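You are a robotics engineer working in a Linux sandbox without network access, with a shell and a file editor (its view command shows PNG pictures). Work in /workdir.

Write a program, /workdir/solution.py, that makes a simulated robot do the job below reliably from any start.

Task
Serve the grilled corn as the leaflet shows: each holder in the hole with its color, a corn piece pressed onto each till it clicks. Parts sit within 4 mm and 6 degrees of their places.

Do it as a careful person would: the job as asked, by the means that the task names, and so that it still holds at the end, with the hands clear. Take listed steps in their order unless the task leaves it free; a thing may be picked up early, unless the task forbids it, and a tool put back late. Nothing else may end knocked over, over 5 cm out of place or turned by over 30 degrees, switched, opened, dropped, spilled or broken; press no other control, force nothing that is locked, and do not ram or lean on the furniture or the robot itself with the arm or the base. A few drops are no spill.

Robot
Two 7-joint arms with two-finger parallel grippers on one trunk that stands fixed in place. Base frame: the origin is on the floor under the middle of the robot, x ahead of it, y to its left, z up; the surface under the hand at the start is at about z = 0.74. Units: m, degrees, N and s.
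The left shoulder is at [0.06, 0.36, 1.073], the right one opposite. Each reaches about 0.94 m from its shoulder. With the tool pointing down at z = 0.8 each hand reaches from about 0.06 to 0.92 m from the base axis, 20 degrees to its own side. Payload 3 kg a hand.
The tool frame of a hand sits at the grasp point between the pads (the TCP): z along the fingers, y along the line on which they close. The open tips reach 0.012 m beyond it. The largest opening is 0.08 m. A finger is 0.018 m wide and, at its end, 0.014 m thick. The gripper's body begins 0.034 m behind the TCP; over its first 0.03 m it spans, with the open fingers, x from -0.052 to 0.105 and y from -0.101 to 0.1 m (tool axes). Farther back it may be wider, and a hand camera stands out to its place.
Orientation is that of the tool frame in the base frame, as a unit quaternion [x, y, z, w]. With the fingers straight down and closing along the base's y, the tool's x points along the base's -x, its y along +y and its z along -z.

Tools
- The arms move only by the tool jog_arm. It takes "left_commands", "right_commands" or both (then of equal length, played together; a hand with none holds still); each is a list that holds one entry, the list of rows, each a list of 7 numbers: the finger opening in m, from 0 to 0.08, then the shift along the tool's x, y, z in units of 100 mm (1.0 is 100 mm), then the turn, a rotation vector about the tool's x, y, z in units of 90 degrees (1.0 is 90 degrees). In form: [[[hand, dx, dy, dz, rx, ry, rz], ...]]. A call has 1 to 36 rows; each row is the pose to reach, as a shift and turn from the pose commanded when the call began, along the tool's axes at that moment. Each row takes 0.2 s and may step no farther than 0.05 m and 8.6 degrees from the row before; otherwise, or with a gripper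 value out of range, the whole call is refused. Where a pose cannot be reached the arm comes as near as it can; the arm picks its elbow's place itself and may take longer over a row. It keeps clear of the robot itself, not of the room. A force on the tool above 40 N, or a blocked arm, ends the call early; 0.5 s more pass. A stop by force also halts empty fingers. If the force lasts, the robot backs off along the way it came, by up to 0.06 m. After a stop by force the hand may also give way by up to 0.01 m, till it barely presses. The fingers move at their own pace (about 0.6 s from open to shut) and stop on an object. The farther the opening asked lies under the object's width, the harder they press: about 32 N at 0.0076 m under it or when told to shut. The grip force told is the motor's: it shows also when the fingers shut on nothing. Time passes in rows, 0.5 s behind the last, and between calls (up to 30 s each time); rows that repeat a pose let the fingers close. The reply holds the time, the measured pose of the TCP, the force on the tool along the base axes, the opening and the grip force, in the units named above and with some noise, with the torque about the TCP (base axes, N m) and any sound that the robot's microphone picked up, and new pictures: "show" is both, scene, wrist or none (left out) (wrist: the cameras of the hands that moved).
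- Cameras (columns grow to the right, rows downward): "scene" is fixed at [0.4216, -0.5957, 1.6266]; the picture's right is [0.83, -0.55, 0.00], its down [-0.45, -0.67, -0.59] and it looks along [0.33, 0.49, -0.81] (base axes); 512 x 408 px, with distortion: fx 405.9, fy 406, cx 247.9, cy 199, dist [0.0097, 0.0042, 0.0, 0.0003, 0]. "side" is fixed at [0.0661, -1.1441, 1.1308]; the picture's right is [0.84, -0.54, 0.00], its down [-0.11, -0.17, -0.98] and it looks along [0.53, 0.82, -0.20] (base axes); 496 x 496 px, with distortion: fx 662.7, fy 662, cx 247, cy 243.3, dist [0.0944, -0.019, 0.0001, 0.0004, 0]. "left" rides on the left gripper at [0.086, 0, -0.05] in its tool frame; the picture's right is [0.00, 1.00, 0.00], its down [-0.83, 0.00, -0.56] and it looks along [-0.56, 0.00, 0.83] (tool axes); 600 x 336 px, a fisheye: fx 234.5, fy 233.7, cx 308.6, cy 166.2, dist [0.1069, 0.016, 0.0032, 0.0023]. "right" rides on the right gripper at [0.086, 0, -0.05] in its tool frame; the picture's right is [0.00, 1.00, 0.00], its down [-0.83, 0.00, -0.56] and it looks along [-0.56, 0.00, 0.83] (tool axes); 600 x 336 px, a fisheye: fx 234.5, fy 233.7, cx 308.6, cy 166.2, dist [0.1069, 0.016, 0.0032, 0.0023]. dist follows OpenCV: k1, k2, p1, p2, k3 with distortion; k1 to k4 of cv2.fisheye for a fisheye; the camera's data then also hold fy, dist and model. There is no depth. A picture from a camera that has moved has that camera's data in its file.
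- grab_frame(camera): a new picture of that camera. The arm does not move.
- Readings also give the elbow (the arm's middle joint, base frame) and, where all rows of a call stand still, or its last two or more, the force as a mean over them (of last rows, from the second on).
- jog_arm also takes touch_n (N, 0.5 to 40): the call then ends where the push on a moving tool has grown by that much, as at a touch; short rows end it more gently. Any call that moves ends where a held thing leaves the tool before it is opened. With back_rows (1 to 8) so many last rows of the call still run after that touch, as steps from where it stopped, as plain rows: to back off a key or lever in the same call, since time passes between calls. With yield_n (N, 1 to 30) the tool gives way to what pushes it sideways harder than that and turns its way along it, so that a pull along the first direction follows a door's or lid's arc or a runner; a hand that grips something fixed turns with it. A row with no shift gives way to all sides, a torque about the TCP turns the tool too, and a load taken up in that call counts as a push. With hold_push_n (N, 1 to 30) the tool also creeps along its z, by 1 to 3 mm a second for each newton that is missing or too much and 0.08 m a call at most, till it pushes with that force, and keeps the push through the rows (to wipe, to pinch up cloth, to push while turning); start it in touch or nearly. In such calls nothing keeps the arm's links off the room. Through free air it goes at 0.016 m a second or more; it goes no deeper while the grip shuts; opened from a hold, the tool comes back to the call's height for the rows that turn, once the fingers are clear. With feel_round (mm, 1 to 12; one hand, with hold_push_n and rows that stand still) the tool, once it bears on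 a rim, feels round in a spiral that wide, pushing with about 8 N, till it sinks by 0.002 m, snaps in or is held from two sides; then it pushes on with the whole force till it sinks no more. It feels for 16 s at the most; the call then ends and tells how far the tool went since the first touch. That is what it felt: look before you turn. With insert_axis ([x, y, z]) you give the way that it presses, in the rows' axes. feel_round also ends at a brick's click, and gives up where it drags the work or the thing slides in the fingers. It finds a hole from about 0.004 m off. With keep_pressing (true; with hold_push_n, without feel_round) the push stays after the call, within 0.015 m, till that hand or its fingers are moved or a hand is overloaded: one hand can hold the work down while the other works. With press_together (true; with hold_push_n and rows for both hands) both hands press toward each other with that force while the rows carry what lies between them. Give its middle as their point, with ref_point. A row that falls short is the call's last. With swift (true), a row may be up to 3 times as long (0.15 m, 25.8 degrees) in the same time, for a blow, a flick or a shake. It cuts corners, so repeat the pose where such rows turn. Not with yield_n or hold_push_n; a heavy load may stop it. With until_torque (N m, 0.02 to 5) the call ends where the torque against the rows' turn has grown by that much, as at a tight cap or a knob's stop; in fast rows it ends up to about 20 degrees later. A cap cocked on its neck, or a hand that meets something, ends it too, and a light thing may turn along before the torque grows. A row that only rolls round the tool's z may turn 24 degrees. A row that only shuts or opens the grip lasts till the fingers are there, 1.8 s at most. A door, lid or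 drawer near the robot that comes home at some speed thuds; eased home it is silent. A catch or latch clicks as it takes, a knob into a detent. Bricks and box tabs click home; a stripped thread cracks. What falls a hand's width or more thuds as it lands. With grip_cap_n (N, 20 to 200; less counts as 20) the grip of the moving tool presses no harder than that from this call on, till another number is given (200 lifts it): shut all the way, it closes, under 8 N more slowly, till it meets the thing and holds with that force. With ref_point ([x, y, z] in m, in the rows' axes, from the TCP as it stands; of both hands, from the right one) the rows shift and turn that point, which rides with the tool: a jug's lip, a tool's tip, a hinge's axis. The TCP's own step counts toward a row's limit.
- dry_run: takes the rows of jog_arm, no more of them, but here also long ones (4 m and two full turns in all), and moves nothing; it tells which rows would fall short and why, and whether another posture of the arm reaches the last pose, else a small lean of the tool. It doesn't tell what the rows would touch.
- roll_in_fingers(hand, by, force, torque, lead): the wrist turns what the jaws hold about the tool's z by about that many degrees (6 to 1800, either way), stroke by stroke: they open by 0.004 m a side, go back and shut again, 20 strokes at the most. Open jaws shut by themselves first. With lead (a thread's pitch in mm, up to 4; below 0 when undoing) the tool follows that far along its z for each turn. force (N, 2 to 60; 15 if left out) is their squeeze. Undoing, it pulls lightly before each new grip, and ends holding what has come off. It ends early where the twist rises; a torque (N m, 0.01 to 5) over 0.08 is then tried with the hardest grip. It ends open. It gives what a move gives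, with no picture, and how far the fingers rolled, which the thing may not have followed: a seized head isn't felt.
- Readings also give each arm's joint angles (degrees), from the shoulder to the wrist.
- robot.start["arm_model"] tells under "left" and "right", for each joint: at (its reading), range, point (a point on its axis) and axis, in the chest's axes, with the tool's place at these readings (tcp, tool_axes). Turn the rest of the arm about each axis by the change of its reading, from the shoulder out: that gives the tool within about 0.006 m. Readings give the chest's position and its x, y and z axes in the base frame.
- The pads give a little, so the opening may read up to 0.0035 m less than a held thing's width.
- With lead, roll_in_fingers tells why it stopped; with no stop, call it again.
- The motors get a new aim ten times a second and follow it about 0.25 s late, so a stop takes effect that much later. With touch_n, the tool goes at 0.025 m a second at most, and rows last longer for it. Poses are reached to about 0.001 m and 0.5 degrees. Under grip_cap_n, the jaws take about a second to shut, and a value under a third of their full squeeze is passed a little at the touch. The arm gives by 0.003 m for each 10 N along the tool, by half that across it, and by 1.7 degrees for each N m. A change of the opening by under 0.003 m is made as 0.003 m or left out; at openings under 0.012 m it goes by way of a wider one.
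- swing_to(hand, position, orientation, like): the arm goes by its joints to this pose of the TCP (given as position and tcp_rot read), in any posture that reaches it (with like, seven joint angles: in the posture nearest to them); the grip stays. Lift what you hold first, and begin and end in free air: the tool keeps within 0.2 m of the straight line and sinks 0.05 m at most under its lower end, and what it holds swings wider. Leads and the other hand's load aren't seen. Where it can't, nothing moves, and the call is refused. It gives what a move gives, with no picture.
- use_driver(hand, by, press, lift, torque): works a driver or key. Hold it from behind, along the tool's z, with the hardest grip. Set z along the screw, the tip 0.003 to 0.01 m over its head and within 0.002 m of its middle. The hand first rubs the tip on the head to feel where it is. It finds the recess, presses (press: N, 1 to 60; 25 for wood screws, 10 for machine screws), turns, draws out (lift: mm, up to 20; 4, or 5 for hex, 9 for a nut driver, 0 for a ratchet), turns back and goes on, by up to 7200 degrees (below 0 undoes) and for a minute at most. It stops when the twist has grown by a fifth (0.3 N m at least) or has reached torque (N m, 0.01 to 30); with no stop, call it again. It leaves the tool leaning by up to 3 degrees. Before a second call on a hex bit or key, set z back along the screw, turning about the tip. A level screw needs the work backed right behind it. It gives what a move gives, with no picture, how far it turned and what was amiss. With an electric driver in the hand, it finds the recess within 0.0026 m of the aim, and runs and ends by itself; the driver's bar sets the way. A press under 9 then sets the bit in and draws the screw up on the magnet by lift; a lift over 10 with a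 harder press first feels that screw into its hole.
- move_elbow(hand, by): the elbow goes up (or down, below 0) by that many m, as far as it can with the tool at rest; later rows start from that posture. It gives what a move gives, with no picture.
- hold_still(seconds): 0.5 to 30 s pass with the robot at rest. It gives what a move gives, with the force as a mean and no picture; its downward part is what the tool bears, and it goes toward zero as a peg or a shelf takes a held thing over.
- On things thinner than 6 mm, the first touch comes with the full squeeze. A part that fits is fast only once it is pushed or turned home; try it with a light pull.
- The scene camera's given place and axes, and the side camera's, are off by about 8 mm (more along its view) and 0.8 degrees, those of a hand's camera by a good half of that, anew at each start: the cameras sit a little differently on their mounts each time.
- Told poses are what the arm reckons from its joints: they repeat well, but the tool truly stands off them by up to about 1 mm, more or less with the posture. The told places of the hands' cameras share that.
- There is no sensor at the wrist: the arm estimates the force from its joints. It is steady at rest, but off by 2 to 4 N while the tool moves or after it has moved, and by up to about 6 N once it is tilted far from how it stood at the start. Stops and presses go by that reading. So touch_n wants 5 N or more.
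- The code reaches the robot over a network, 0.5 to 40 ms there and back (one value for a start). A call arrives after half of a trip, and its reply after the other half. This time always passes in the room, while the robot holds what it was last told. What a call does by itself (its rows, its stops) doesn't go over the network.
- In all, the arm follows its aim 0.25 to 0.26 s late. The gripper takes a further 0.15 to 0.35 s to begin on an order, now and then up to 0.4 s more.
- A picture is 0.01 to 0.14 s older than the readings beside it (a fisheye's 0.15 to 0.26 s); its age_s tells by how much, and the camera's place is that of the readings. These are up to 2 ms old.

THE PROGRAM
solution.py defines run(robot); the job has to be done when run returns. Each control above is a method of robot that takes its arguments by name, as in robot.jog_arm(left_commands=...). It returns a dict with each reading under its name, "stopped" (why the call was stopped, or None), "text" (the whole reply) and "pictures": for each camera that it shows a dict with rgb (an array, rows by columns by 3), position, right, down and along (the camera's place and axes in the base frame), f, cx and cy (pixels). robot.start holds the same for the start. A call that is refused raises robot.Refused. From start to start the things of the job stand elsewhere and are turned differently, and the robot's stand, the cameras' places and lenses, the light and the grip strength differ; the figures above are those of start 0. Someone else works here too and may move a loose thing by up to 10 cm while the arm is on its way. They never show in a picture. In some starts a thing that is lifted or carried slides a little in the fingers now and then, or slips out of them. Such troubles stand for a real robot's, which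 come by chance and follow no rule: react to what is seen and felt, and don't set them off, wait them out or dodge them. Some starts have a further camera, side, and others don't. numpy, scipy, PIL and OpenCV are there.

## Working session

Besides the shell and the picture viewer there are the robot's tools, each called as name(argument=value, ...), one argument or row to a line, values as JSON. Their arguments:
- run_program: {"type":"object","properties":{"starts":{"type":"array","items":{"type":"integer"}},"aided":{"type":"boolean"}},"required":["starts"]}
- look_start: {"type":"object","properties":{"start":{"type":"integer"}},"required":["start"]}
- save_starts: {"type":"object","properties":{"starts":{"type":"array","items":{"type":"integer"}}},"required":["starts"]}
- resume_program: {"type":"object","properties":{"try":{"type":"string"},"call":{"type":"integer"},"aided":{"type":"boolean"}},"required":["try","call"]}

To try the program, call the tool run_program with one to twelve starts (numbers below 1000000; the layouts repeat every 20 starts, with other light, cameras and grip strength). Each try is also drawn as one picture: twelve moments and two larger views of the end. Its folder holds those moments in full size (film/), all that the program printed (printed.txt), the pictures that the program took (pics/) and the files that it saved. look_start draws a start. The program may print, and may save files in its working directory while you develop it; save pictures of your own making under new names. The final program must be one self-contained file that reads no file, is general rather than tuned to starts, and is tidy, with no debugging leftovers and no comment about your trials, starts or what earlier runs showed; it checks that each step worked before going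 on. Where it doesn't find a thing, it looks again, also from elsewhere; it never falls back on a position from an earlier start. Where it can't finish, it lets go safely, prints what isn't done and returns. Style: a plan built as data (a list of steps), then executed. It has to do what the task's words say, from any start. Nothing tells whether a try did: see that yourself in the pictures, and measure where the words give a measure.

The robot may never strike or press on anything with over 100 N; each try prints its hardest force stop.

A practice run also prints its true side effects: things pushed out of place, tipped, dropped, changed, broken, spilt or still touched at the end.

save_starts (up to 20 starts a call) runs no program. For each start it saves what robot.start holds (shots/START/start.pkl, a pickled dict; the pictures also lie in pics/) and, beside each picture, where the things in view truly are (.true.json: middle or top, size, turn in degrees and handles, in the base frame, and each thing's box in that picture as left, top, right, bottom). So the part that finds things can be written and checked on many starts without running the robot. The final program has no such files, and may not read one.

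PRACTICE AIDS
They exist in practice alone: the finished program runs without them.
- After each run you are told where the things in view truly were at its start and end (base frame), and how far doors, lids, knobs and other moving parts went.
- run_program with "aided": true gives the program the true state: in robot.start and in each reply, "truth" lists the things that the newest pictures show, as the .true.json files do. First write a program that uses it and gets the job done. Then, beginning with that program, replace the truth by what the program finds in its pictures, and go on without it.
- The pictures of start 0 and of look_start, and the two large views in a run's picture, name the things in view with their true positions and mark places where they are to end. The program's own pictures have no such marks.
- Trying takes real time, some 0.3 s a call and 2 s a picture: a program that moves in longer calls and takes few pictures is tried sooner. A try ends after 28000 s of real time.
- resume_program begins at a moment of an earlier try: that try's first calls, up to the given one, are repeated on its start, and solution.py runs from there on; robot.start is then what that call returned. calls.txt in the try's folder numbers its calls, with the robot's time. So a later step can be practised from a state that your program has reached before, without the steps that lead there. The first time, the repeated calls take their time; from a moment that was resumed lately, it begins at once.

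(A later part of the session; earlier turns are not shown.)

run_program(
  starts=[700,701,702,703,704,705,706,707,708,709,710,711],
)

```text
start 700: the program ran to its end; ended at 558 s after 343 calls; force stops 0; side effects: none; picture: runs/047_start700/film.png
truly, at the start (base frame, m): corn stand middle [0.703, -0.05, 0.763], turned 55.0 degrees; red corn holder middle [0.649, 0.356, 0.801], turned -88.0 degrees; white corn holder middle [0.774, 0.241, 0.801], turned -88.0 degrees; blue corn holder middle [0.654, 0.236, 0.801], turned -88.0 degrees; green corn holder middle [0.768, 0.361, 0.801], turned -88.0 degrees; purple corn holder middle [0.711, 0.298, 0.801], turned -88.0 degrees; grilled corn piece middle [0.784, -0.324, 0.78], turned 90.0 degrees; grilled corn piece middle [0.784, -0.456, 0.78], turned 90.0 degrees; grilled corn piece middle [0.718, -0.39, 0.78], turned 90.0 degrees; grilled corn piece middle [0.652, -0.324, 0.78], turned 90.0 degrees; grilled corn piece middle [0.523, -0.376, 0.764], turned 70.0 degrees; brown prep tray middle [0.718, -0.39, 0.745], turned -90.0 degrees; black prep tray middle [0.711, 0.298, 0.752], turned -88.0 degrees; napkin middle [0.676, -0.684, 0.757], its own corners [[0.654, -0.685, 0.74], [0.609, -0.757, 0.741], [0.703, -0.686, 0.741], [0.711, -0.56, 0.743]], 23% lying open
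truly, at the end (base frame, m): corn stand middle [0.703, -0.05, 0.763], turned 55.0 degrees; red corn holder middle [0.614, -0.134, 0.812], turned -128.0 degrees; white corn holder middle [0.689, -0.114, 0.812], turned -99.0 degrees; blue corn holder middle [0.682, -0.036, 0.812], turned -109.0 degrees; green corn holder middle [0.758, -0.015, 0.812], turned -101.0 degrees; purple corn holder middle [0.751, 0.063, 0.812], turned -107.0 degrees; grilled corn piece middle [0.751, 0.063, 0.865], turned -5.0 degrees; grilled corn piece middle [0.689, -0.114, 0.865], turned 150.0 degrees; grilled corn piece middle [0.682, -0.036, 0.865], turned 120.0 degrees; grilled corn piece middle [0.758, -0.015, 0.865], turned 143.0 degrees; grilled corn piece middle [0.614, -0.134, 0.865], turned -98.0 degrees
truly, parts that move: pink mailer front wall turns from 90 (shut) to 0 (open) degrees: 0 at the start, 0 to 0 on the way, 0 at the end; pink mailer left front ear turns from 90 (shut) to 0 (open) degrees: -0 at the start, -0 to -0 on the way, -0 at the end; pink mailer right front ear turns from 90 (shut) to 0 (open) degrees: -0 at the start, -0 to -0 on the way, -0 at the end
fetch: the fingers closed to 0.0000 m on the corn part
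The corn is served.

start 701: the program ran to its end; ended at 796 s after 451 calls; force stops 0; side effects: none; picture: runs/047_start701/film.png
truly, at the start (base frame, m): corn stand middle [0.631, 0.002, 0.763], turned 169.0 degrees; red corn holder middle [0.621, 0.44, 0.801], turned -98.0 degrees; white corn holder middle [0.723, 0.304, 0.801], turned -98.0 degrees; blue corn holder middle [0.604, 0.321, 0.801], turned -98.0 degrees; green corn holder middle [0.74, 0.423, 0.801], turned -98.0 degrees; purple corn holder middle [0.672, 0.372, 0.801], turned -98.0 degrees; grilled corn piece middle [0.739, -0.197, 0.78], turned 87.0 degrees; grilled corn piece middle [0.731, -0.329, 0.78], turned 87.0 degrees; grilled corn piece middle [0.669, -0.259, 0.78], turned 87.0 degrees; grilled corn piece middle [0.607, -0.189, 0.78], turned 87.0 degrees; grilled corn piece middle [0.593, -0.34, 0.768], turned 145.0 degrees; brown prep tray middle [0.669, -0.259, 0.745], turned -93.0 degrees; black prep tray middle [0.672, 0.372, 0.752], turned -98.0 degrees
truly, at the end (base frame, m): corn stand middle [0.631, 0.002, 0.763], turned 169.0 degrees; red corn holder middle [0.744, -0.045, 0.812], turned -137.0 degrees; white corn holder middle [0.694, 0.016, 0.812], turned -123.0 degrees; blue corn holder middle [0.626, -0.022, 0.812], turned -128.0 degrees; green corn holder middle [0.576, 0.038, 0.812], turned -131.0 degrees; purple corn holder middle [0.508, 0.0, 0.812], turned -122.0 degrees; grilled corn piece middle [0.744, -0.045, 0.865], turned 68.0 degrees; grilled corn piece middle [0.576, 0.038, 0.865], turned 76.0 degrees; grilled corn piece middle [0.626, -0.022, 0.865], turned 108.0 degrees; grilled corn piece middle [0.694, 0.016,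 0.865], turned 107.0 degrees; grilled corn piece middle [0.508, 0.0, 0.865], turned 164.0 degrees; napkin middle [0.626, -0.534, 0.757], its own corners [[0.604, -0.535, 0.74], [0.559, -0.607, 0.741], [0.653, -0.536, 0.741], [0.661, -0.41, 0.743]], 23% lying open; black prep tray middle [0.672, 0.371, 0.752], turned -98.0 degrees
fetch: the part slid in the fingers and was put back
fetch: the fingers closed to 0.0000 m on the corn part
deliver: the part slipped out of the fingers
fetch: the part slipped out of the fingers
The corn is served.

start 702: the program ran to its end; ended at 486 s after 309 calls; force stops 0; side effects: none; picture: runs/047_start702/film.png
truly, at the start (base frame, m): corn stand middle [0.619, -0.008, 0.763], turned -169.0 degrees; red corn holder middle [0.616, 0.4, 0.801], turned -92.0 degrees; white corn holder middle [0.732, 0.276, 0.801], turned -92.0 degrees; blue corn holder middle [0.612, 0.28, 0.801], turned -92.0 degrees; green corn holder middle [0.736, 0.396, 0.801], turned -92.0 degrees; purple corn holder middle [0.674, 0.338, 0.801], turned -92.0 degrees; grilled corn piece middle [0.739, -0.243, 0.78], turned 84.0 degrees; grilled corn piece middle [0.725, -0.374, 0.78], turned 84.0 degrees; grilled corn piece middle [0.666, -0.302, 0.78], turned 84.0 degrees; grilled corn piece middle [0.608, -0.229, 0.78], turned 84.0 degrees; grilled corn piece middle [0.608, -0.373, 0.768], turned -60.0 degrees; brown prep tray middle [0.666, -0.302, 0.745], turned -96.0 degrees
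truly, at the end (base frame, m): corn stand middle [0.619, -0.008, 0.763], turned -169.0 degrees; red corn holder middle [0.741, -0.009, 0.812], turned -125.0 degrees; white corn holder middle [0.673, 0.028, 0.812], turned -114.0 degrees; blue corn holder middle [0.624, -0.032, 0.812], turned -89.0 degrees; green corn holder middle [0.555, 0.005, 0.812], turned -131.0 degrees; purple corn holder middle [0.506, -0.055, 0.812], turned -163.0 degrees; grilled corn piece middle [0.741, -0.009, 0.865], turned 102.0 degrees; grilled corn piece middle [0.555, 0.005, 0.865], turned 106.0 degrees; grilled corn piece middle [0.624, -0.032, 0.865], turned 108.0 degrees; grilled corn piece middle [0.673, 0.028, 0.865], turned 103.0 degrees; grilled corn piece middle [0.506, -0.055, 0.865], turned -104.0 degrees; napkin middle [0.626, -0.634, 0.757], its own corners [[0.604, -0.635, 0.74], [0.559, -0.707, 0.741], [0.653, -0.636, 0.741], [0.661, -0.51, 0.743]], 23% lying open
The corn is served.

start 703: the program ran to its end; ended at 511 s after 312 calls; force stops 0; side effects: none; picture: runs/047_start703/film.png
truly, at the start (base frame, m): corn stand middle [0.623, 0.031, 0.763], turned 77.0 degrees; red corn holder middle [0.569, 0.4, 0.801], turned -76.0 degrees; white corn holder middle [0.714, 0.313, 0.801], turned -76.0 degrees; blue corn holder middle [0.598, 0.284, 0.801], turned -76.0 degrees; green corn holder middle [0.685, 0.43, 0.801], turned -76.0 degrees; purple corn holder middle [0.641, 0.357, 0.801], turned -76.0 degrees; grilled corn piece middle [0.745, -0.23, 0.78], turned 88.0 degrees; grilled corn piece middle [0.741, -0.362, 0.78], turned 88.0 degrees; grilled corn piece middle [0.677, -0.294, 0.78], turned 88.0 degrees; grilled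 corn piece middle [0.613, -0.225, 0.78], turned 88.0 degrees; grilled corn piece middle [0.459, -0.244, 0.764], turned 163.0 degrees; brown prep tray middle [0.677, -0.294, 0.745], turned -92.0 degrees; black prep tray middle [0.641, 0.357, 0.752], turned -76.0 degrees
truly, at the end (base frame, m): corn stand middle [0.623, 0.031, 0.763], turned 77.0 degrees; red corn holder middle [0.573, -0.08, 0.812], turned -106.0 degrees; white corn holder middle [0.635, -0.033, 0.812], turned -106.0 degrees; blue corn holder middle [0.599, 0.037, 0.812], turned -99.0 degrees; green corn holder middle [0.661, 0.084, 0.812], turned -108.0 degrees; purple corn holder middle [0.625, 0.154, 0.812], turned -96.0 degrees; grilled corn piece middle [0.661, 0.084, 0.865], turned 142.0 degrees; grilled corn piece middle [0.635, -0.033, 0.865], turned 163.0 degrees; grilled corn piece middle [0.599, 0.037, 0.865], turned 118.0 degrees; grilled corn piece middle [0.625, 0.154, 0.865], turned 132.0 degrees; grilled corn piece middle [0.573, -0.08, 0.865], turned -102.0 degrees; napkin middle [0.626, -0.584, 0.757], its own corners [[0.604, -0.585, 0.74], [0.559, -0.657, 0.741], [0.653, -0.586, 0.741], [0.661, -0.46, 0.743]], 23% lying open; black prep tray middle [0.641, 0.357, 0.752], turned -76.0 degrees
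The corn is served.

start 704: the program ran to its end; ended at 708 s after 422 calls; force stops 0; side effects: none; picture: runs/047_start704/film.png
truly, at the start (base frame, m): corn stand middle [0.681, -0.203, 0.763], turned 15.0 degrees; red corn holder middle [0.643, 0.272, 0.801], turned -79.0 degrees; white corn holder middle [0.784, 0.177, 0.801], turned -79.0 degrees; blue corn holder middle [0.666, 0.154, 0.801], turned -79.0 degrees; green corn holder middle [0.761, 0.295, 0.801], turned -79.0 degrees; purple corn holder middle [0.713, 0.225, 0.801], turned -79.0 degrees; grilled corn piece middle [0.784, -0.374, 0.78], turned 90.0 degrees; grilled corn piece middle [0.784, -0.506, 0.78], turned 90.0 degrees; grilled corn piece middle [0.718, -0.44, 0.78], turned 90.0 degrees; grilled corn piece middle [0.652, -0.374, 0.78], turned 90.0 degrees; grilled corn piece middle [0.522, -0.505, 0.764], turned 55.0 degrees; brown prep tray middle [0.718, -0.44, 0.745], turned -90.0 degrees
truly, at the end (base frame, m): corn stand middle [0.681, -0.203, 0.763], turned 15.0 degrees; red corn holder middle [0.558, -0.21, 0.812], turned -119.0 degrees; white corn holder middle [0.629, -0.243, 0.812], turned -114.0 degrees; blue corn holder middle [0.675, -0.178, 0.812], turned -103.0 degrees; green corn holder middle [0.745, -0.211, 0.812], turned -125.0 degrees; purple corn holder middle [0.79, -0.147, 0.812], turned -130.0 degrees; grilled corn piece middle [0.79, -0.147, 0.865], turned 108.0 degrees; grilled corn piece middle [0.629, -0.243, 0.865], turned 111.0 degrees; grilled corn piece middle [0.675, -0.178, 0.865], turned 114.0 degrees; grilled corn piece middle [0.745, -0.211, 0.865], turned 103.0 degrees; grilled corn piece middle [0.558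, -0.21, 0.865], turned -113.0 degrees
deliver: the part slipped out of the fingers
The corn is served.

start 705: the program ran to its end; ended at 764 s after 442 calls; force stops 0; side effects: none; picture: runs/047_start705/film.png
truly, at the start (base frame, m): corn stand middle [0.7, 0.025, 0.763], turned 144.0 degrees; red corn holder middle [0.718, 0.414, 0.801], turned -102.0 degrees; white corn holder middle [0.811, 0.272, 0.801], turned -102.0 degrees; blue corn holder middle [0.693, 0.297, 0.801], turned -102.0 degrees; green corn holder middle [0.836, 0.389, 0.801], turned -102.0 degrees; purple corn holder middle [0.764, 0.343, 0.801], turned -102.0 degrees; grilled corn piece middle [0.823, -0.202, 0.78], turned 94.0 degrees; grilled corn piece middle [0.832, -0.334, 0.78], turned 94.0 degrees; grilled corn piece middle [0.762, -0.272, 0.78], turned 94.0 degrees; grilled corn piece middle [0.692, -0.211, 0.78], turned 94.0 degrees; grilled corn piece middle [0.719, -0.349, 0.768], turned 78.0 degrees; brown prep tray middle [0.762, -0.272, 0.745], turned -86.0 degrees
truly, at the end (base frame, m): corn stand middle [0.7, 0.025, 0.763], turned 144.0 degrees; red corn holder middle [0.783, -0.066, 0.812], turned -108.0 degrees; white corn holder middle [0.763, 0.01, 0.812], turned -124.0 degrees; blue corn holder middle [0.686, 0.005, 0.812], turned -126.0 degrees; green corn holder middle [0.666, 0.081, 0.812], turned -129.0 degrees; purple corn holder middle [0.589, 0.076, 0.812], turned -129.0 degrees; grilled corn piece middle [0.763, 0.01, 0.865], turned 96.0 degrees; grilled corn piece middle [0.686, 0.005, 0.865], turned 62.0 degrees; grilled corn piece middle [0.666, 0.081, 0.865], turned 111.0 degrees; grilled corn piece middle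 [0.783, -0.066, 0.865], turned 147.0 degrees; grilled corn piece middle [0.589, 0.076, 0.865], turned 17.0 degrees; napkin middle [0.726, -0.584, 0.757], its own corners [[0.704, -0.585, 0.74], [0.658, -0.657, 0.741], [0.753, -0.586, 0.741], [0.761, -0.46, 0.743]], 23% lying open
deliver: the part slipped out of the fingers
fetch: the corn part is no longer where it was
fetch: the part slipped out of the fingers
fetch: the corn part is no longer where it was
The corn is served.

start 706: the program ran to its end; ended at 542 s after 346 calls; force stops 0; side effects: none; picture: runs/047_start706/film.png
truly, at the start (base frame, m): corn stand middle [0.61, -0.005, 0.763], turned 83.0 degrees; red corn holder middle [0.579, 0.347, 0.801], turned -85.0 degrees; white corn holder middle [0.709, 0.238, 0.801], turned -85.0 degrees; blue corn holder middle [0.59, 0.227, 0.801], turned -85.0 degrees; green corn holder middle [0.698, 0.358, 0.801], turned -85.0 degrees; purple corn holder middle [0.644, 0.293, 0.801], turned -85.0 degrees; grilled corn piece middle [0.702, -0.249, 0.78], turned 98.0 degrees; grilled corn piece middle [0.721, -0.379, 0.78], turned 98.0 degrees; grilled corn piece middle [0.646, -0.323, 0.78], turned 98.0 degrees; grilled corn piece middle [0.572, -0.268, 0.78], turned 98.0 degrees; grilled corn piece middle [0.613, -0.4, 0.768], turned 54.0 degrees; black prep tray middle [0.644, 0.293, 0.752], turned -85.0 degrees; brown prep tray middle [0.646, -0.323, 0.745], turned -82.0 degrees; corn leaflet middle [0.911, -0.003, 0.873], turned -91.0 degrees
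truly, at the end (base frame, m): corn stand middle [0.61, -0.005, 0.763], turned 83.0 degrees; red corn holder middle [0.569, -0.121, 0.812], turned -96.0 degrees; white corn holder middle [0.627, -0.069, 0.812], turned -112.0 degrees; blue corn holder middle [0.586, -0.002, 0.812], turned -91.0 degrees; green corn holder middle [0.642, 0.051, 0.812], turned -109.0 degrees; purple corn holder middle [0.601, 0.117, 0.812], turned -103.0 degrees; grilled corn piece middle [0.601, 0.117, 0.865], turned 130.0 degrees; grilled corn piece middle [0.586, -0.002, 0.865], turned 178.0 degrees; grilled corn piece middle [0.627, -0.069, 0.865], turned -164.0 degrees; grilled corn piece middle [0.642, 0.051, 0.865], turned 78.0 degrees; grilled corn piece middle [0.569, -0.121, 0.865], turned -114.0 degrees; napkin middle [0.626, -0.634, 0.757], its own corners [[0.604, -0.635, 0.74], [0.558, -0.707, 0.741], [0.653, -0.636, 0.741], [0.661, -0.51, 0.743]], 23% lying open
fetch: the part slid in the fingers and was put back
The corn is served.

start 707: the program ran to its end; ended at 511 s after 318 calls; force stops 0; side effects: none; picture: runs/047_start707/film.png
truly, at the start (base frame, m): corn stand middle [0.606, -0.098, 0.763], turned -168.0 degrees; red corn holder middle [0.598, 0.306, 0.801], turned -88.0 degrees; white corn holder middle [0.722, 0.19, 0.801], turned -88.0 degrees; blue corn holder middle [0.602, 0.186, 0.801], turned -88.0 degrees; green corn holder middle [0.718, 0.31, 0.801], turned -88.0 degrees; purple corn holder middle [0.66, 0.248, 0.801], turned -88.0 degrees; grilled corn piece middle [0.737, -0.291, 0.78], turned 87.0 degrees; grilled corn piece middle [0.731, -0.423, 0.78], turned 87.0 degrees; grilled corn piece middle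 [0.669, -0.354, 0.78], turned 87.0 degrees; grilled corn piece middle [0.606, -0.285, 0.78], turned 87.0 degrees; grilled corn piece middle [0.575, -0.396, 0.768], turned 72.0 degrees; black prep tray middle [0.66, 0.248, 0.752], turned -88.0 degrees; brown prep tray middle [0.669, -0.354, 0.745], turned -93.0 degrees; corn leaflet middle [0.907, -0.093, 0.873], turned -89.0 degrees
truly, at the end (base frame, m): corn stand middle [0.606, -0.098, 0.763], turned -168.0 degrees; red corn holder middle [0.728, -0.098, 0.812], turned -117.0 degrees; white corn holder middle [0.659, -0.061, 0.812], turned -140.0 degrees; blue corn holder middle [0.611, -0.122, 0.812], turned -112.0 degrees; green corn holder middle [0.542, -0.086, 0.812], turned -157.0 degrees; purple corn holder middle [0.493, -0.147, 0.812], turned -126.0 degrees; grilled corn piece middle [0.728, -0.098, 0.865], turned 102.0 degrees; grilled corn piece middle [0.542, -0.086, 0.865], turned 107.0 degrees; grilled corn piece middle [0.611, -0.122, 0.865], turned 110.0 degrees; grilled corn piece middle [0.659, -0.061, 0.865], turned 90.0 degrees; grilled corn piece middle [0.493, -0.147, 0.865], turned -84.0 degrees; napkin middle [0.626, -0.684, 0.757], its own corners [[0.604, -0.685, 0.74], [0.559, -0.757, 0.741], [0.653, -0.686, 0.741], [0.661, -0.56, 0.743]], 23% lying open
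The corn is served.

start 708: the program ran to its end; ended at 485 s after 302 calls; force stops 0; side effects: none; picture: runs/047_start708/film.png
truly, at the start (base frame, m): corn stand middle [0.622, -0.021, 0.763], turned 106.0 degrees; red corn holder middle [0.607, 0.375, 0.801], turned -94.0 degrees; white corn holder middle [0.718, 0.246, 0.801], turned -94.0 degrees; blue corn holder middle [0.599, 0.255, 0.801], turned -94.0 degrees; green corn holder middle [0.727, 0.366, 0.801], turned -94.0 degrees; purple corn holder middle [0.663, 0.31, 0.801], turned -94.0 degrees; grilled corn piece middle [0.734, -0.274, 0.78], turned 90.0 degrees; grilled corn piece middle [0.734, -0.406, 0.78], turned 90.0 degrees; grilled corn piece middle [0.668, -0.34, 0.78], turned 90.0 degrees; grilled corn piece middle [0.602, -0.274, 0.78], turned 90.0 degrees; grilled corn piece middle [0.493, -0.334, 0.764], turned -100.0 degrees; black prep tray middle [0.663, 0.31, 0.752], turned -94.0 degrees; brown prep tray middle [0.668, -0.34, 0.745], turned -90.0 degrees
truly, at the end (base frame, m): corn stand middle [0.622, -0.021, 0.763], turned 106.0 degrees; red corn holder middle [0.63, -0.144, 0.812], turned -137.0 degrees; white corn holder middle [0.662, -0.073, 0.812], turned -135.0 degrees; blue corn holder middle [0.598, -0.028, 0.812], turned -118.0 degrees; green corn holder middle [0.63, 0.043, 0.812], turned -155.0 degrees; purple corn holder middle [0.565, 0.088, 0.812], turned -117.0 degrees; grilled corn piece middle [0.565, 0.088, 0.865], turned 95.0 degrees; grilled corn piece middle [0.598, -0.028, 0.865], turned 111.0 degrees; grilled corn piece middle [0.662, -0.073, 0.865], turned 129.0 degrees; grilled corn piece middle [0.63, 0.043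, 0.865], turned 116.0 degrees; grilled corn piece middle [0.63, -0.144, 0.865], turned 34.0 degrees; napkin middle [0.626, -0.634, 0.757], its own corners [[0.604, -0.635, 0.74], [0.559, -0.707, 0.741], [0.653, -0.636, 0.741], [0.661, -0.51, 0.743]], 23% lying open
The corn is served.

start 709: the program ran to its end; ended at 719 s after 424 calls; force stops 0; side effects: none; picture: runs/047_start709/film.png
truly, at the start (base frame, m): corn stand middle [0.649, -0.123, 0.763], turned -133.0 degrees; red corn holder middle [0.654, 0.255, 0.801], turned -83.0 degrees; white corn holder middle [0.788, 0.151, 0.801], turned -83.0 degrees; blue corn holder middle [0.669, 0.136, 0.801], turned -83.0 degrees; green corn holder middle [0.773, 0.27, 0.801], turned -83.0 degrees; purple corn holder middle [0.721, 0.203, 0.801], turned -83.0 degrees; grilled corn piece middle [0.758, -0.365, 0.78], turned 91.0 degrees; grilled corn piece middle [0.76, -0.497, 0.78], turned 91.0 degrees; grilled corn piece middle [0.693, -0.432, 0.78], turned 91.0 degrees; grilled corn piece middle [0.626, -0.367, 0.78], turned 91.0 degrees; grilled corn piece middle [0.623, -0.46, 0.768], turned -59.0 degrees; brown prep tray middle [0.693, -0.432, 0.745], turned -89.0 degrees; black prep tray middle [0.721, 0.203, 0.752], turned -83.0 degrees; napkin middle [0.676, -0.734, 0.757], its own corners [[0.654, -0.735, 0.74], [0.609, -0.807, 0.741], [0.703, -0.736, 0.741], [0.711, -0.61, 0.743]], 23% lying open
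truly, at the end (base frame, m): corn stand middle [0.649, -0.123, 0.763], turned -133.0 degrees; red corn holder middle [0.75, -0.052, 0.812], turned -104.0 degrees; white corn holder middle [0.672, -0.062, 0.812], turned -99.0 degrees; blue corn holder middle [0.667, -0.14, 0.812], turned -103.0 degrees; green corn holder middle [0.589, -0.15, 0.812], turned -119.0 degrees; purple corn holder middle [0.585, -0.228, 0.812], turned -133.0 degrees; grilled corn piece middle [0.75, -0.052, 0.865], turned 117.0 degrees; grilled corn piece middle [0.589, -0.15, 0.865], turned 124.0 degrees; grilled corn piece middle [0.667, -0.14, 0.865], turned 137.0 degrees; grilled corn piece middle [0.672, -0.062, 0.865], turned 165.0 degrees; grilled corn piece middle [0.585, -0.228, 0.865], turned -91.0 degrees
fetch: the part slipped out of the fingers
fetch: the part slipped out of the fingers
fetch: the part slipped out of the fingers
The corn is served.

start 710: the program ran to its end; ended at 507 s after 310 calls; force stops 0; side effects: none; picture: runs/047_start710/film.png
truly, at the start (base frame, m): corn stand middle [0.698, 0.021, 0.763], turned 98.0 degrees; red corn holder middle [0.603, 0.43, 0.801], turned -85.0 degrees; white corn holder middle [0.734, 0.321, 0.801], turned -85.0 degrees; blue corn holder middle [0.614, 0.31, 0.801], turned -85.0 degrees; green corn holder middle [0.723, 0.441, 0.801], turned -85.0 degrees; purple corn holder middle [0.669, 0.376, 0.801], turned -85.0 degrees; grilled corn piece middle [0.735, -0.245, 0.78], turned 87.0 degrees; grilled corn piece middle [0.728, -0.376, 0.78], turned 87.0 degrees; grilled corn piece middle [0.666, -0.307, 0.78], turned 87.0 degrees; grilled corn piece middle [0.603, -0.237, 0.78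], turned 87.0 degrees; grilled corn piece middle [0.482, -0.233, 0.764], turned 139.0 degrees; brown prep tray middle [0.666, -0.307, 0.745], turned -93.0 degrees; black prep tray middle [0.669, 0.376, 0.752], turned -85.0 degrees; corn leaflet middle [0.908, 0.05, 0.873], turned -92.0 degrees; napkin middle [0.626, -0.584, 0.757], its own corners [[0.604, -0.585, 0.74], [0.559, -0.657, 0.741], [0.653, -0.586, 0.741], [0.661, -0.46, 0.743]], 23% lying open
truly, at the end (base frame, m): corn stand middle [0.698, 0.021, 0.763], turned 98.0 degrees; red corn holder middle [0.689, -0.102, 0.812], turned -129.0 degrees; white corn holder middle [0.731, -0.036, 0.812], turned -82.0 degrees; blue corn holder middle [0.673, 0.018, 0.812], turned -139.0 degrees; green corn holder middle [0.714, 0.084, 0.812], turned -114.0 degrees; purple corn holder middle [0.657, 0.137, 0.812], turned -107.0 degrees; grilled corn piece middle [0.714, 0.084, 0.865], turned 97.0 degrees; grilled corn piece middle [0.673, 0.018, 0.865], turned 180.0 degrees; grilled corn piece middle [0.731, -0.036, 0.865], turned 122.0 degrees; grilled corn piece middle [0.657, 0.137, 0.865], turned 84.0 degrees; grilled corn piece middle [0.689, -0.102, 0.865], turned 131.0 degrees; napkin middle [0.626, -0.584, 0.757], its own corners [[0.604, -0.585, 0.74], [0.559, -0.657, 0.741], [0.653, -0.586, 0.741], [0.661, -0.46, 0.743]], 23% lying open; black prep tray middle [0.668, 0.376, 0.752], turned -85.0 degrees
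The corn is served.

start 711: the program ran to its end; ended at 489 s after 306 calls; force stops 0; side effects: none; picture: runs/047_start711/film.png
truly, at the start (base frame, m): corn stand middle [0.65, -0.009, 0.763], turned 16.0 degrees; red corn holder middle [0.646, 0.337, 0.801], turned -93.0 degrees; white corn holder middle [0.76, 0.212, 0.801], turned -93.0 degrees; blue corn holder middle [0.64, 0.217, 0.801], turned -93.0 degrees; green corn holder middle [0.765, 0.332, 0.801], turned -93.0 degrees; purple corn holder middle [0.703, 0.274, 0.801], turned -93.0 degrees; grilled corn piece middle [0.793, -0.274, 0.78], turned 88.0 degrees; grilled corn piece middle [0.79, -0.405, 0.78], turned 88.0 degrees; grilled corn piece middle [0.725, -0.338, 0.78], turned 88.0 degrees; grilled corn piece middle [0.661, -0.27, 0.78], turned 88.0 degrees; grilled corn piece middle [0.489, -0.387, 0.764], turned 95.0 degrees; brown prep tray middle [0.725, -0.338, 0.745], turned -92.0 degrees; black prep tray middle [0.703, 0.274, 0.752], turned -93.0 degrees; napkin middle [0.676, -0.634, 0.757], its own corners [[0.654, -0.635, 0.74], [0.609, -0.707, 0.741], [0.703, -0.636, 0.741], [0.711, -0.51, 0.743]], 23% lying open
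truly, at the end (base frame, m): corn stand middle [0.65, -0.009, 0.763], turned 16.0 degrees; red corn holder middle [0.528, -0.018, 0.812], turned -129.0 degrees; white corn holder middle [0.599, -0.049, 0.812], turned -148.0 degrees; blue corn holder middle [0.643, 0.015, 0.812], turned -110.0 degrees; green corn holder middle [0.715, -0.016, 0.812], turned -90.0 degrees; purple corn holder middle [0.758, 0.049, 0.812], turned -109.0 degrees; grilled corn piece middle [0.758, 0.049, 0.865], turned 97.0 degrees; grilled corn piece middle [0.599, -0.049, 0.865], turned 122.0 degrees; grilled corn piece middle [0.643, 0.015, 0.865], turned 104.0 degrees; grilled corn piece middle [0.715, -0.016, 0.865], turned 107.0 degrees; grilled corn piece middle [0.528, -0.018, 0.865], turned -144.0 degrees; napkin middle [0.676, -0.634, 0.757], its own corners [[0.654, -0.635, 0.74], [0.609, -0.707, 0.741], [0.703, -0.636, 0.741], [0.711, -0.51, 0.743]], 23% lying open
truly, parts that move: pink mailer front wall turns from 90 (shut) to 0 (open) degrees: 0 at the start, 0 to 0 on the way, 0 at the end
The corn is served.
```

```bash
cd /workdir; cmp solution.py runs/047_start711/solution.py && echo "same as tested"; python3 -m py_compile solution.py && echo compiles; grep -n -i "truth\|open(\|pickle\|note(\|debug\|TODO\|start [0-9]" solution.py; grep -n "^import\|^from\|print(" solution.py; for d in runs/047_start*; do echo "$d: $(grep -c 'slipped out' $d/printed.txt) slipped out, $(grep -c 'slid in' $d/printed.txt) slid, $(grep -c 'closed to 0.0000' $d/printed.txt) empty grips, $(tail -1 $d/printed.txt)"; done; tail -32 solution.py
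```

```text
same as tested
compiles
6:import copy
7:import itertools
8:import math
9:from collections import Counter
10:from dataclasses import dataclass, replace
11:from functools import cached_property
13:import cv2
14:import numpy as np
15:from scipy.optimize import least_squares, linear_sum_assignment
16:from scipy.spatial.transform import Rotation
1622:            print(f"{action.__name__.replace('_', ' ')}: {trouble}")
1672:        print("Not done: " + "; ".join(missing) if missing else "The corn is served.")
runs/047_start700: 0 slipped out, 0 slid, 1 empty grips, The corn is served.
runs/047_start701: 2 slipped out, 1 slid, 1 empty grips, The corn is served.
runs/047_start702: 0 slipped out, 0 slid, 0 empty grips, The corn is served.
runs/047_start703: 0 slipped out, 0 slid, 0 empty grips, The corn is served.
runs/047_start704: 1 slipped out, 0 slid, 0 empty grips, The corn is served.
runs/047_start705: 2 slipped out, 0 slid, 0 empty grips, The corn is served.
runs/047_start706: 0 slipped out, 1 slid, 0 empty grips, The corn is served.
runs/047_start707: 0 slipped out, 0 slid, 0 empty grips, The corn is served.
runs/047_start708: 0 slipped out, 0 slid, 0 empty grips, The corn is served.
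runs/047_start709: 3 slipped out, 0 slid, 0 empty grips, The corn is served.
runs/047_start710: 0 slipped out, 0 slid, 0 empty grips, The corn is served.
runs/047_start711: 0 slipped out, 0 slid, 0 empty grips, The corn is served.
            else:
                worked = self.attempt(remedies[min(self.load.troubles, len(remedies) - 1)])
        for action in (self.put_back, self.let_go):
            if self.load:
                self.attempt(action)

    def clear_hands(self):
        for arm in self.arms:
            self.park(arm)

    def holes_for(self, shape):
        """The holes, those first that lie farthest from the arm on the side of the parts."""
        middle = np.mean([part.middle for part in self.loose if part.shape is shape] or [self.stand.centre], axis=0)
        shoulder = self.arms[int(middle[1] < 0)].shoulder
        return sorted(COLOURS, key=lambda hole: -apart(self.stand.hole(hole), shoulder))

    def report(self):
        missing = [f"the {hole} holder is not in its hole" for hole in COLOURS if hole not in self.done[HOLDER]]
        missing += [f"no corn piece is on the {hole} holder" for hole in COLOURS if hole not in self.done[CORN]]
        print("Not done: " + "; ".join(missing) if missing else "The corn is served.")


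def run(robot):
    job = Job(robot)
    plan = []
    if job.attempt(job.take_stock):
        for shape in (HOLDER, CORN):
            plan += 2 * [(job.fill, shape, hole) for hole in job.holes_for(shape)]    # the second round makes up for failures
    plan.append((job.clear_hands,))
    for action, *arguments in plan:
        job.attempt(action, *arguments)
    job.report()
```

View /workdir/runs/047_start701/film.png

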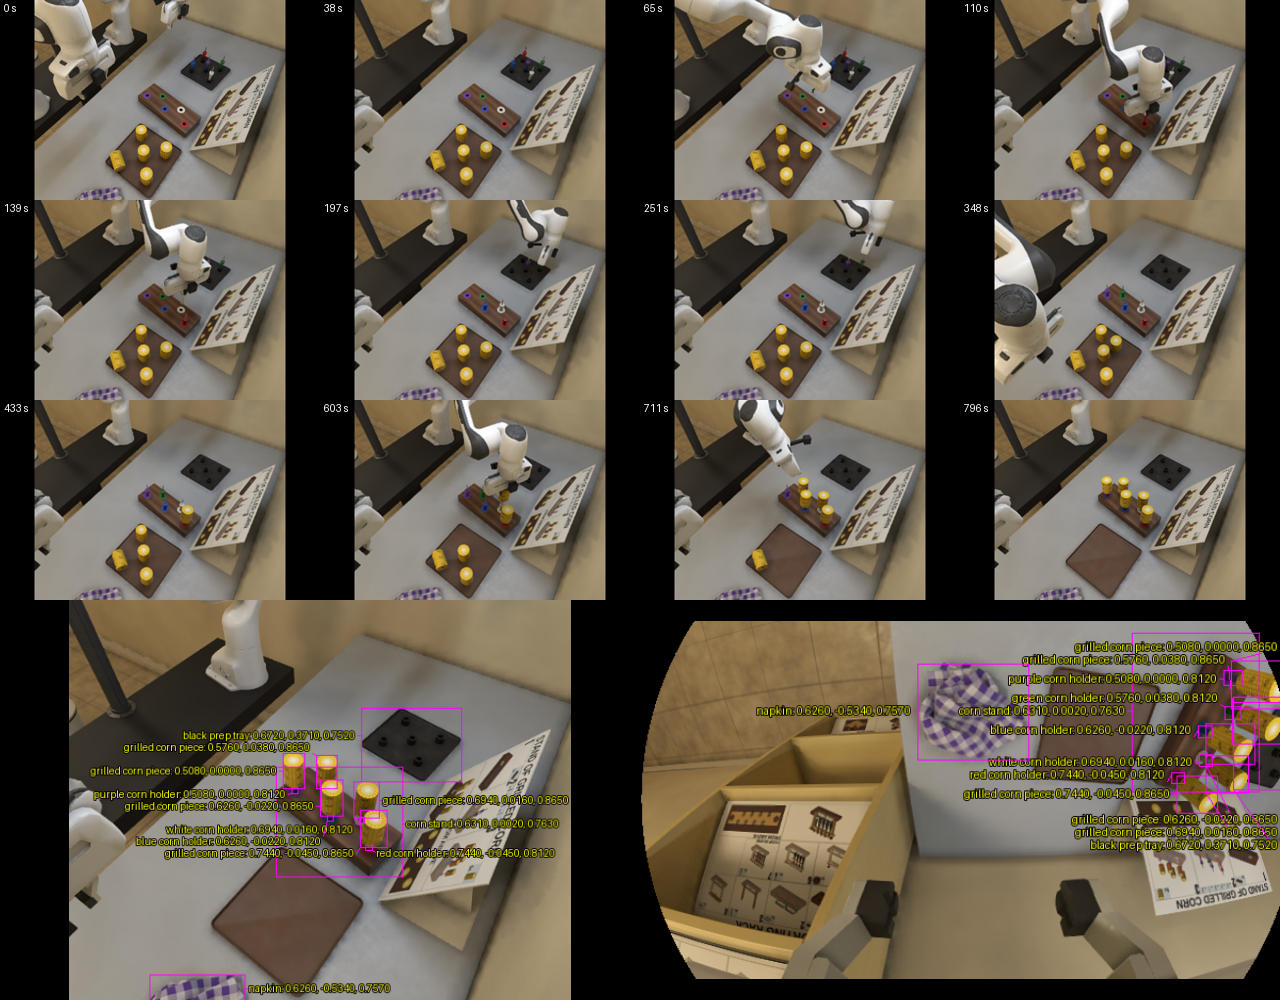

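View /workdir/runs/047_start705/film.png

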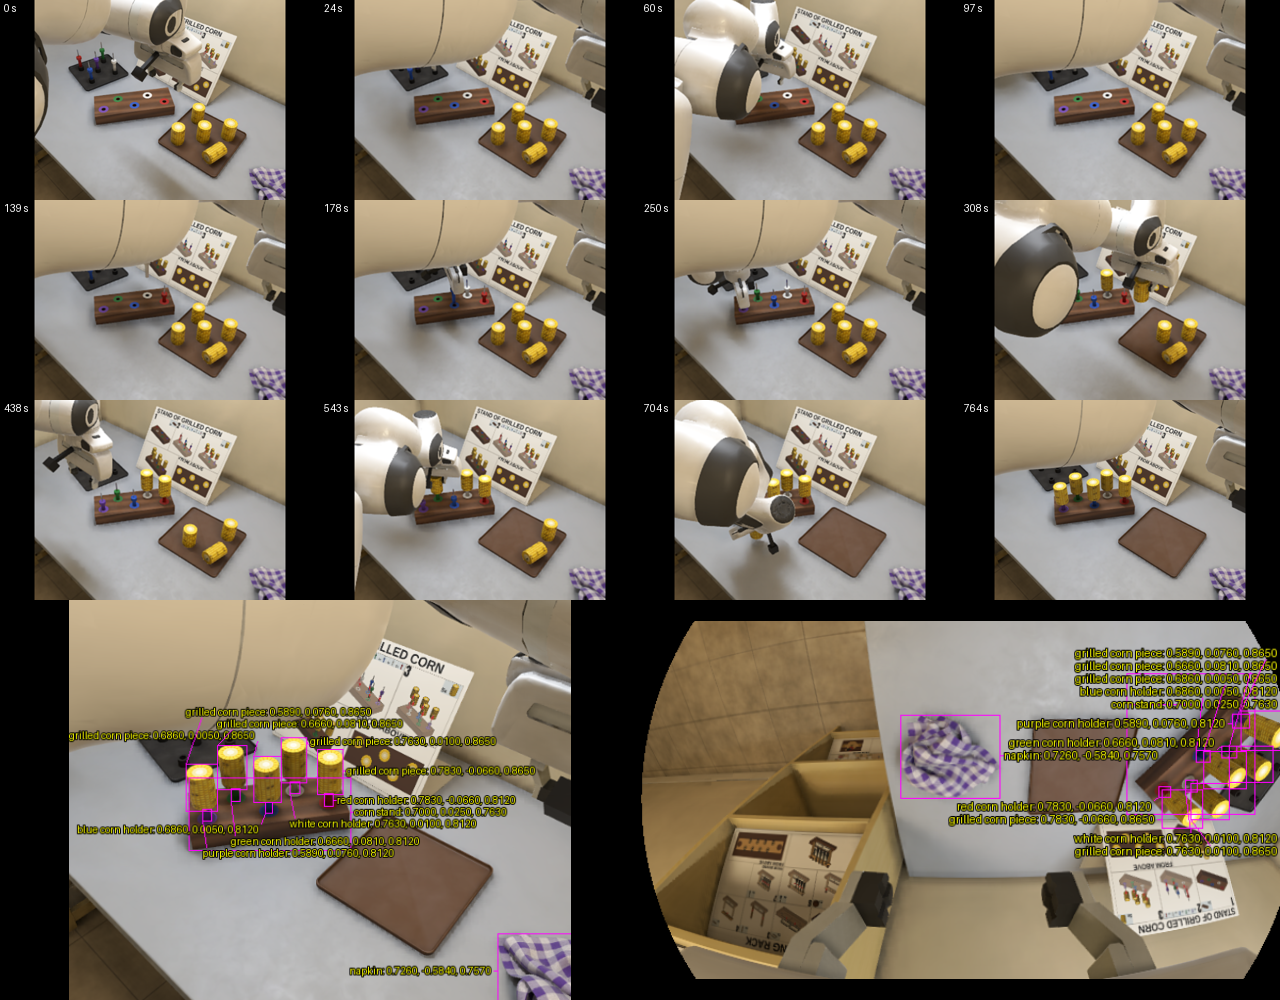

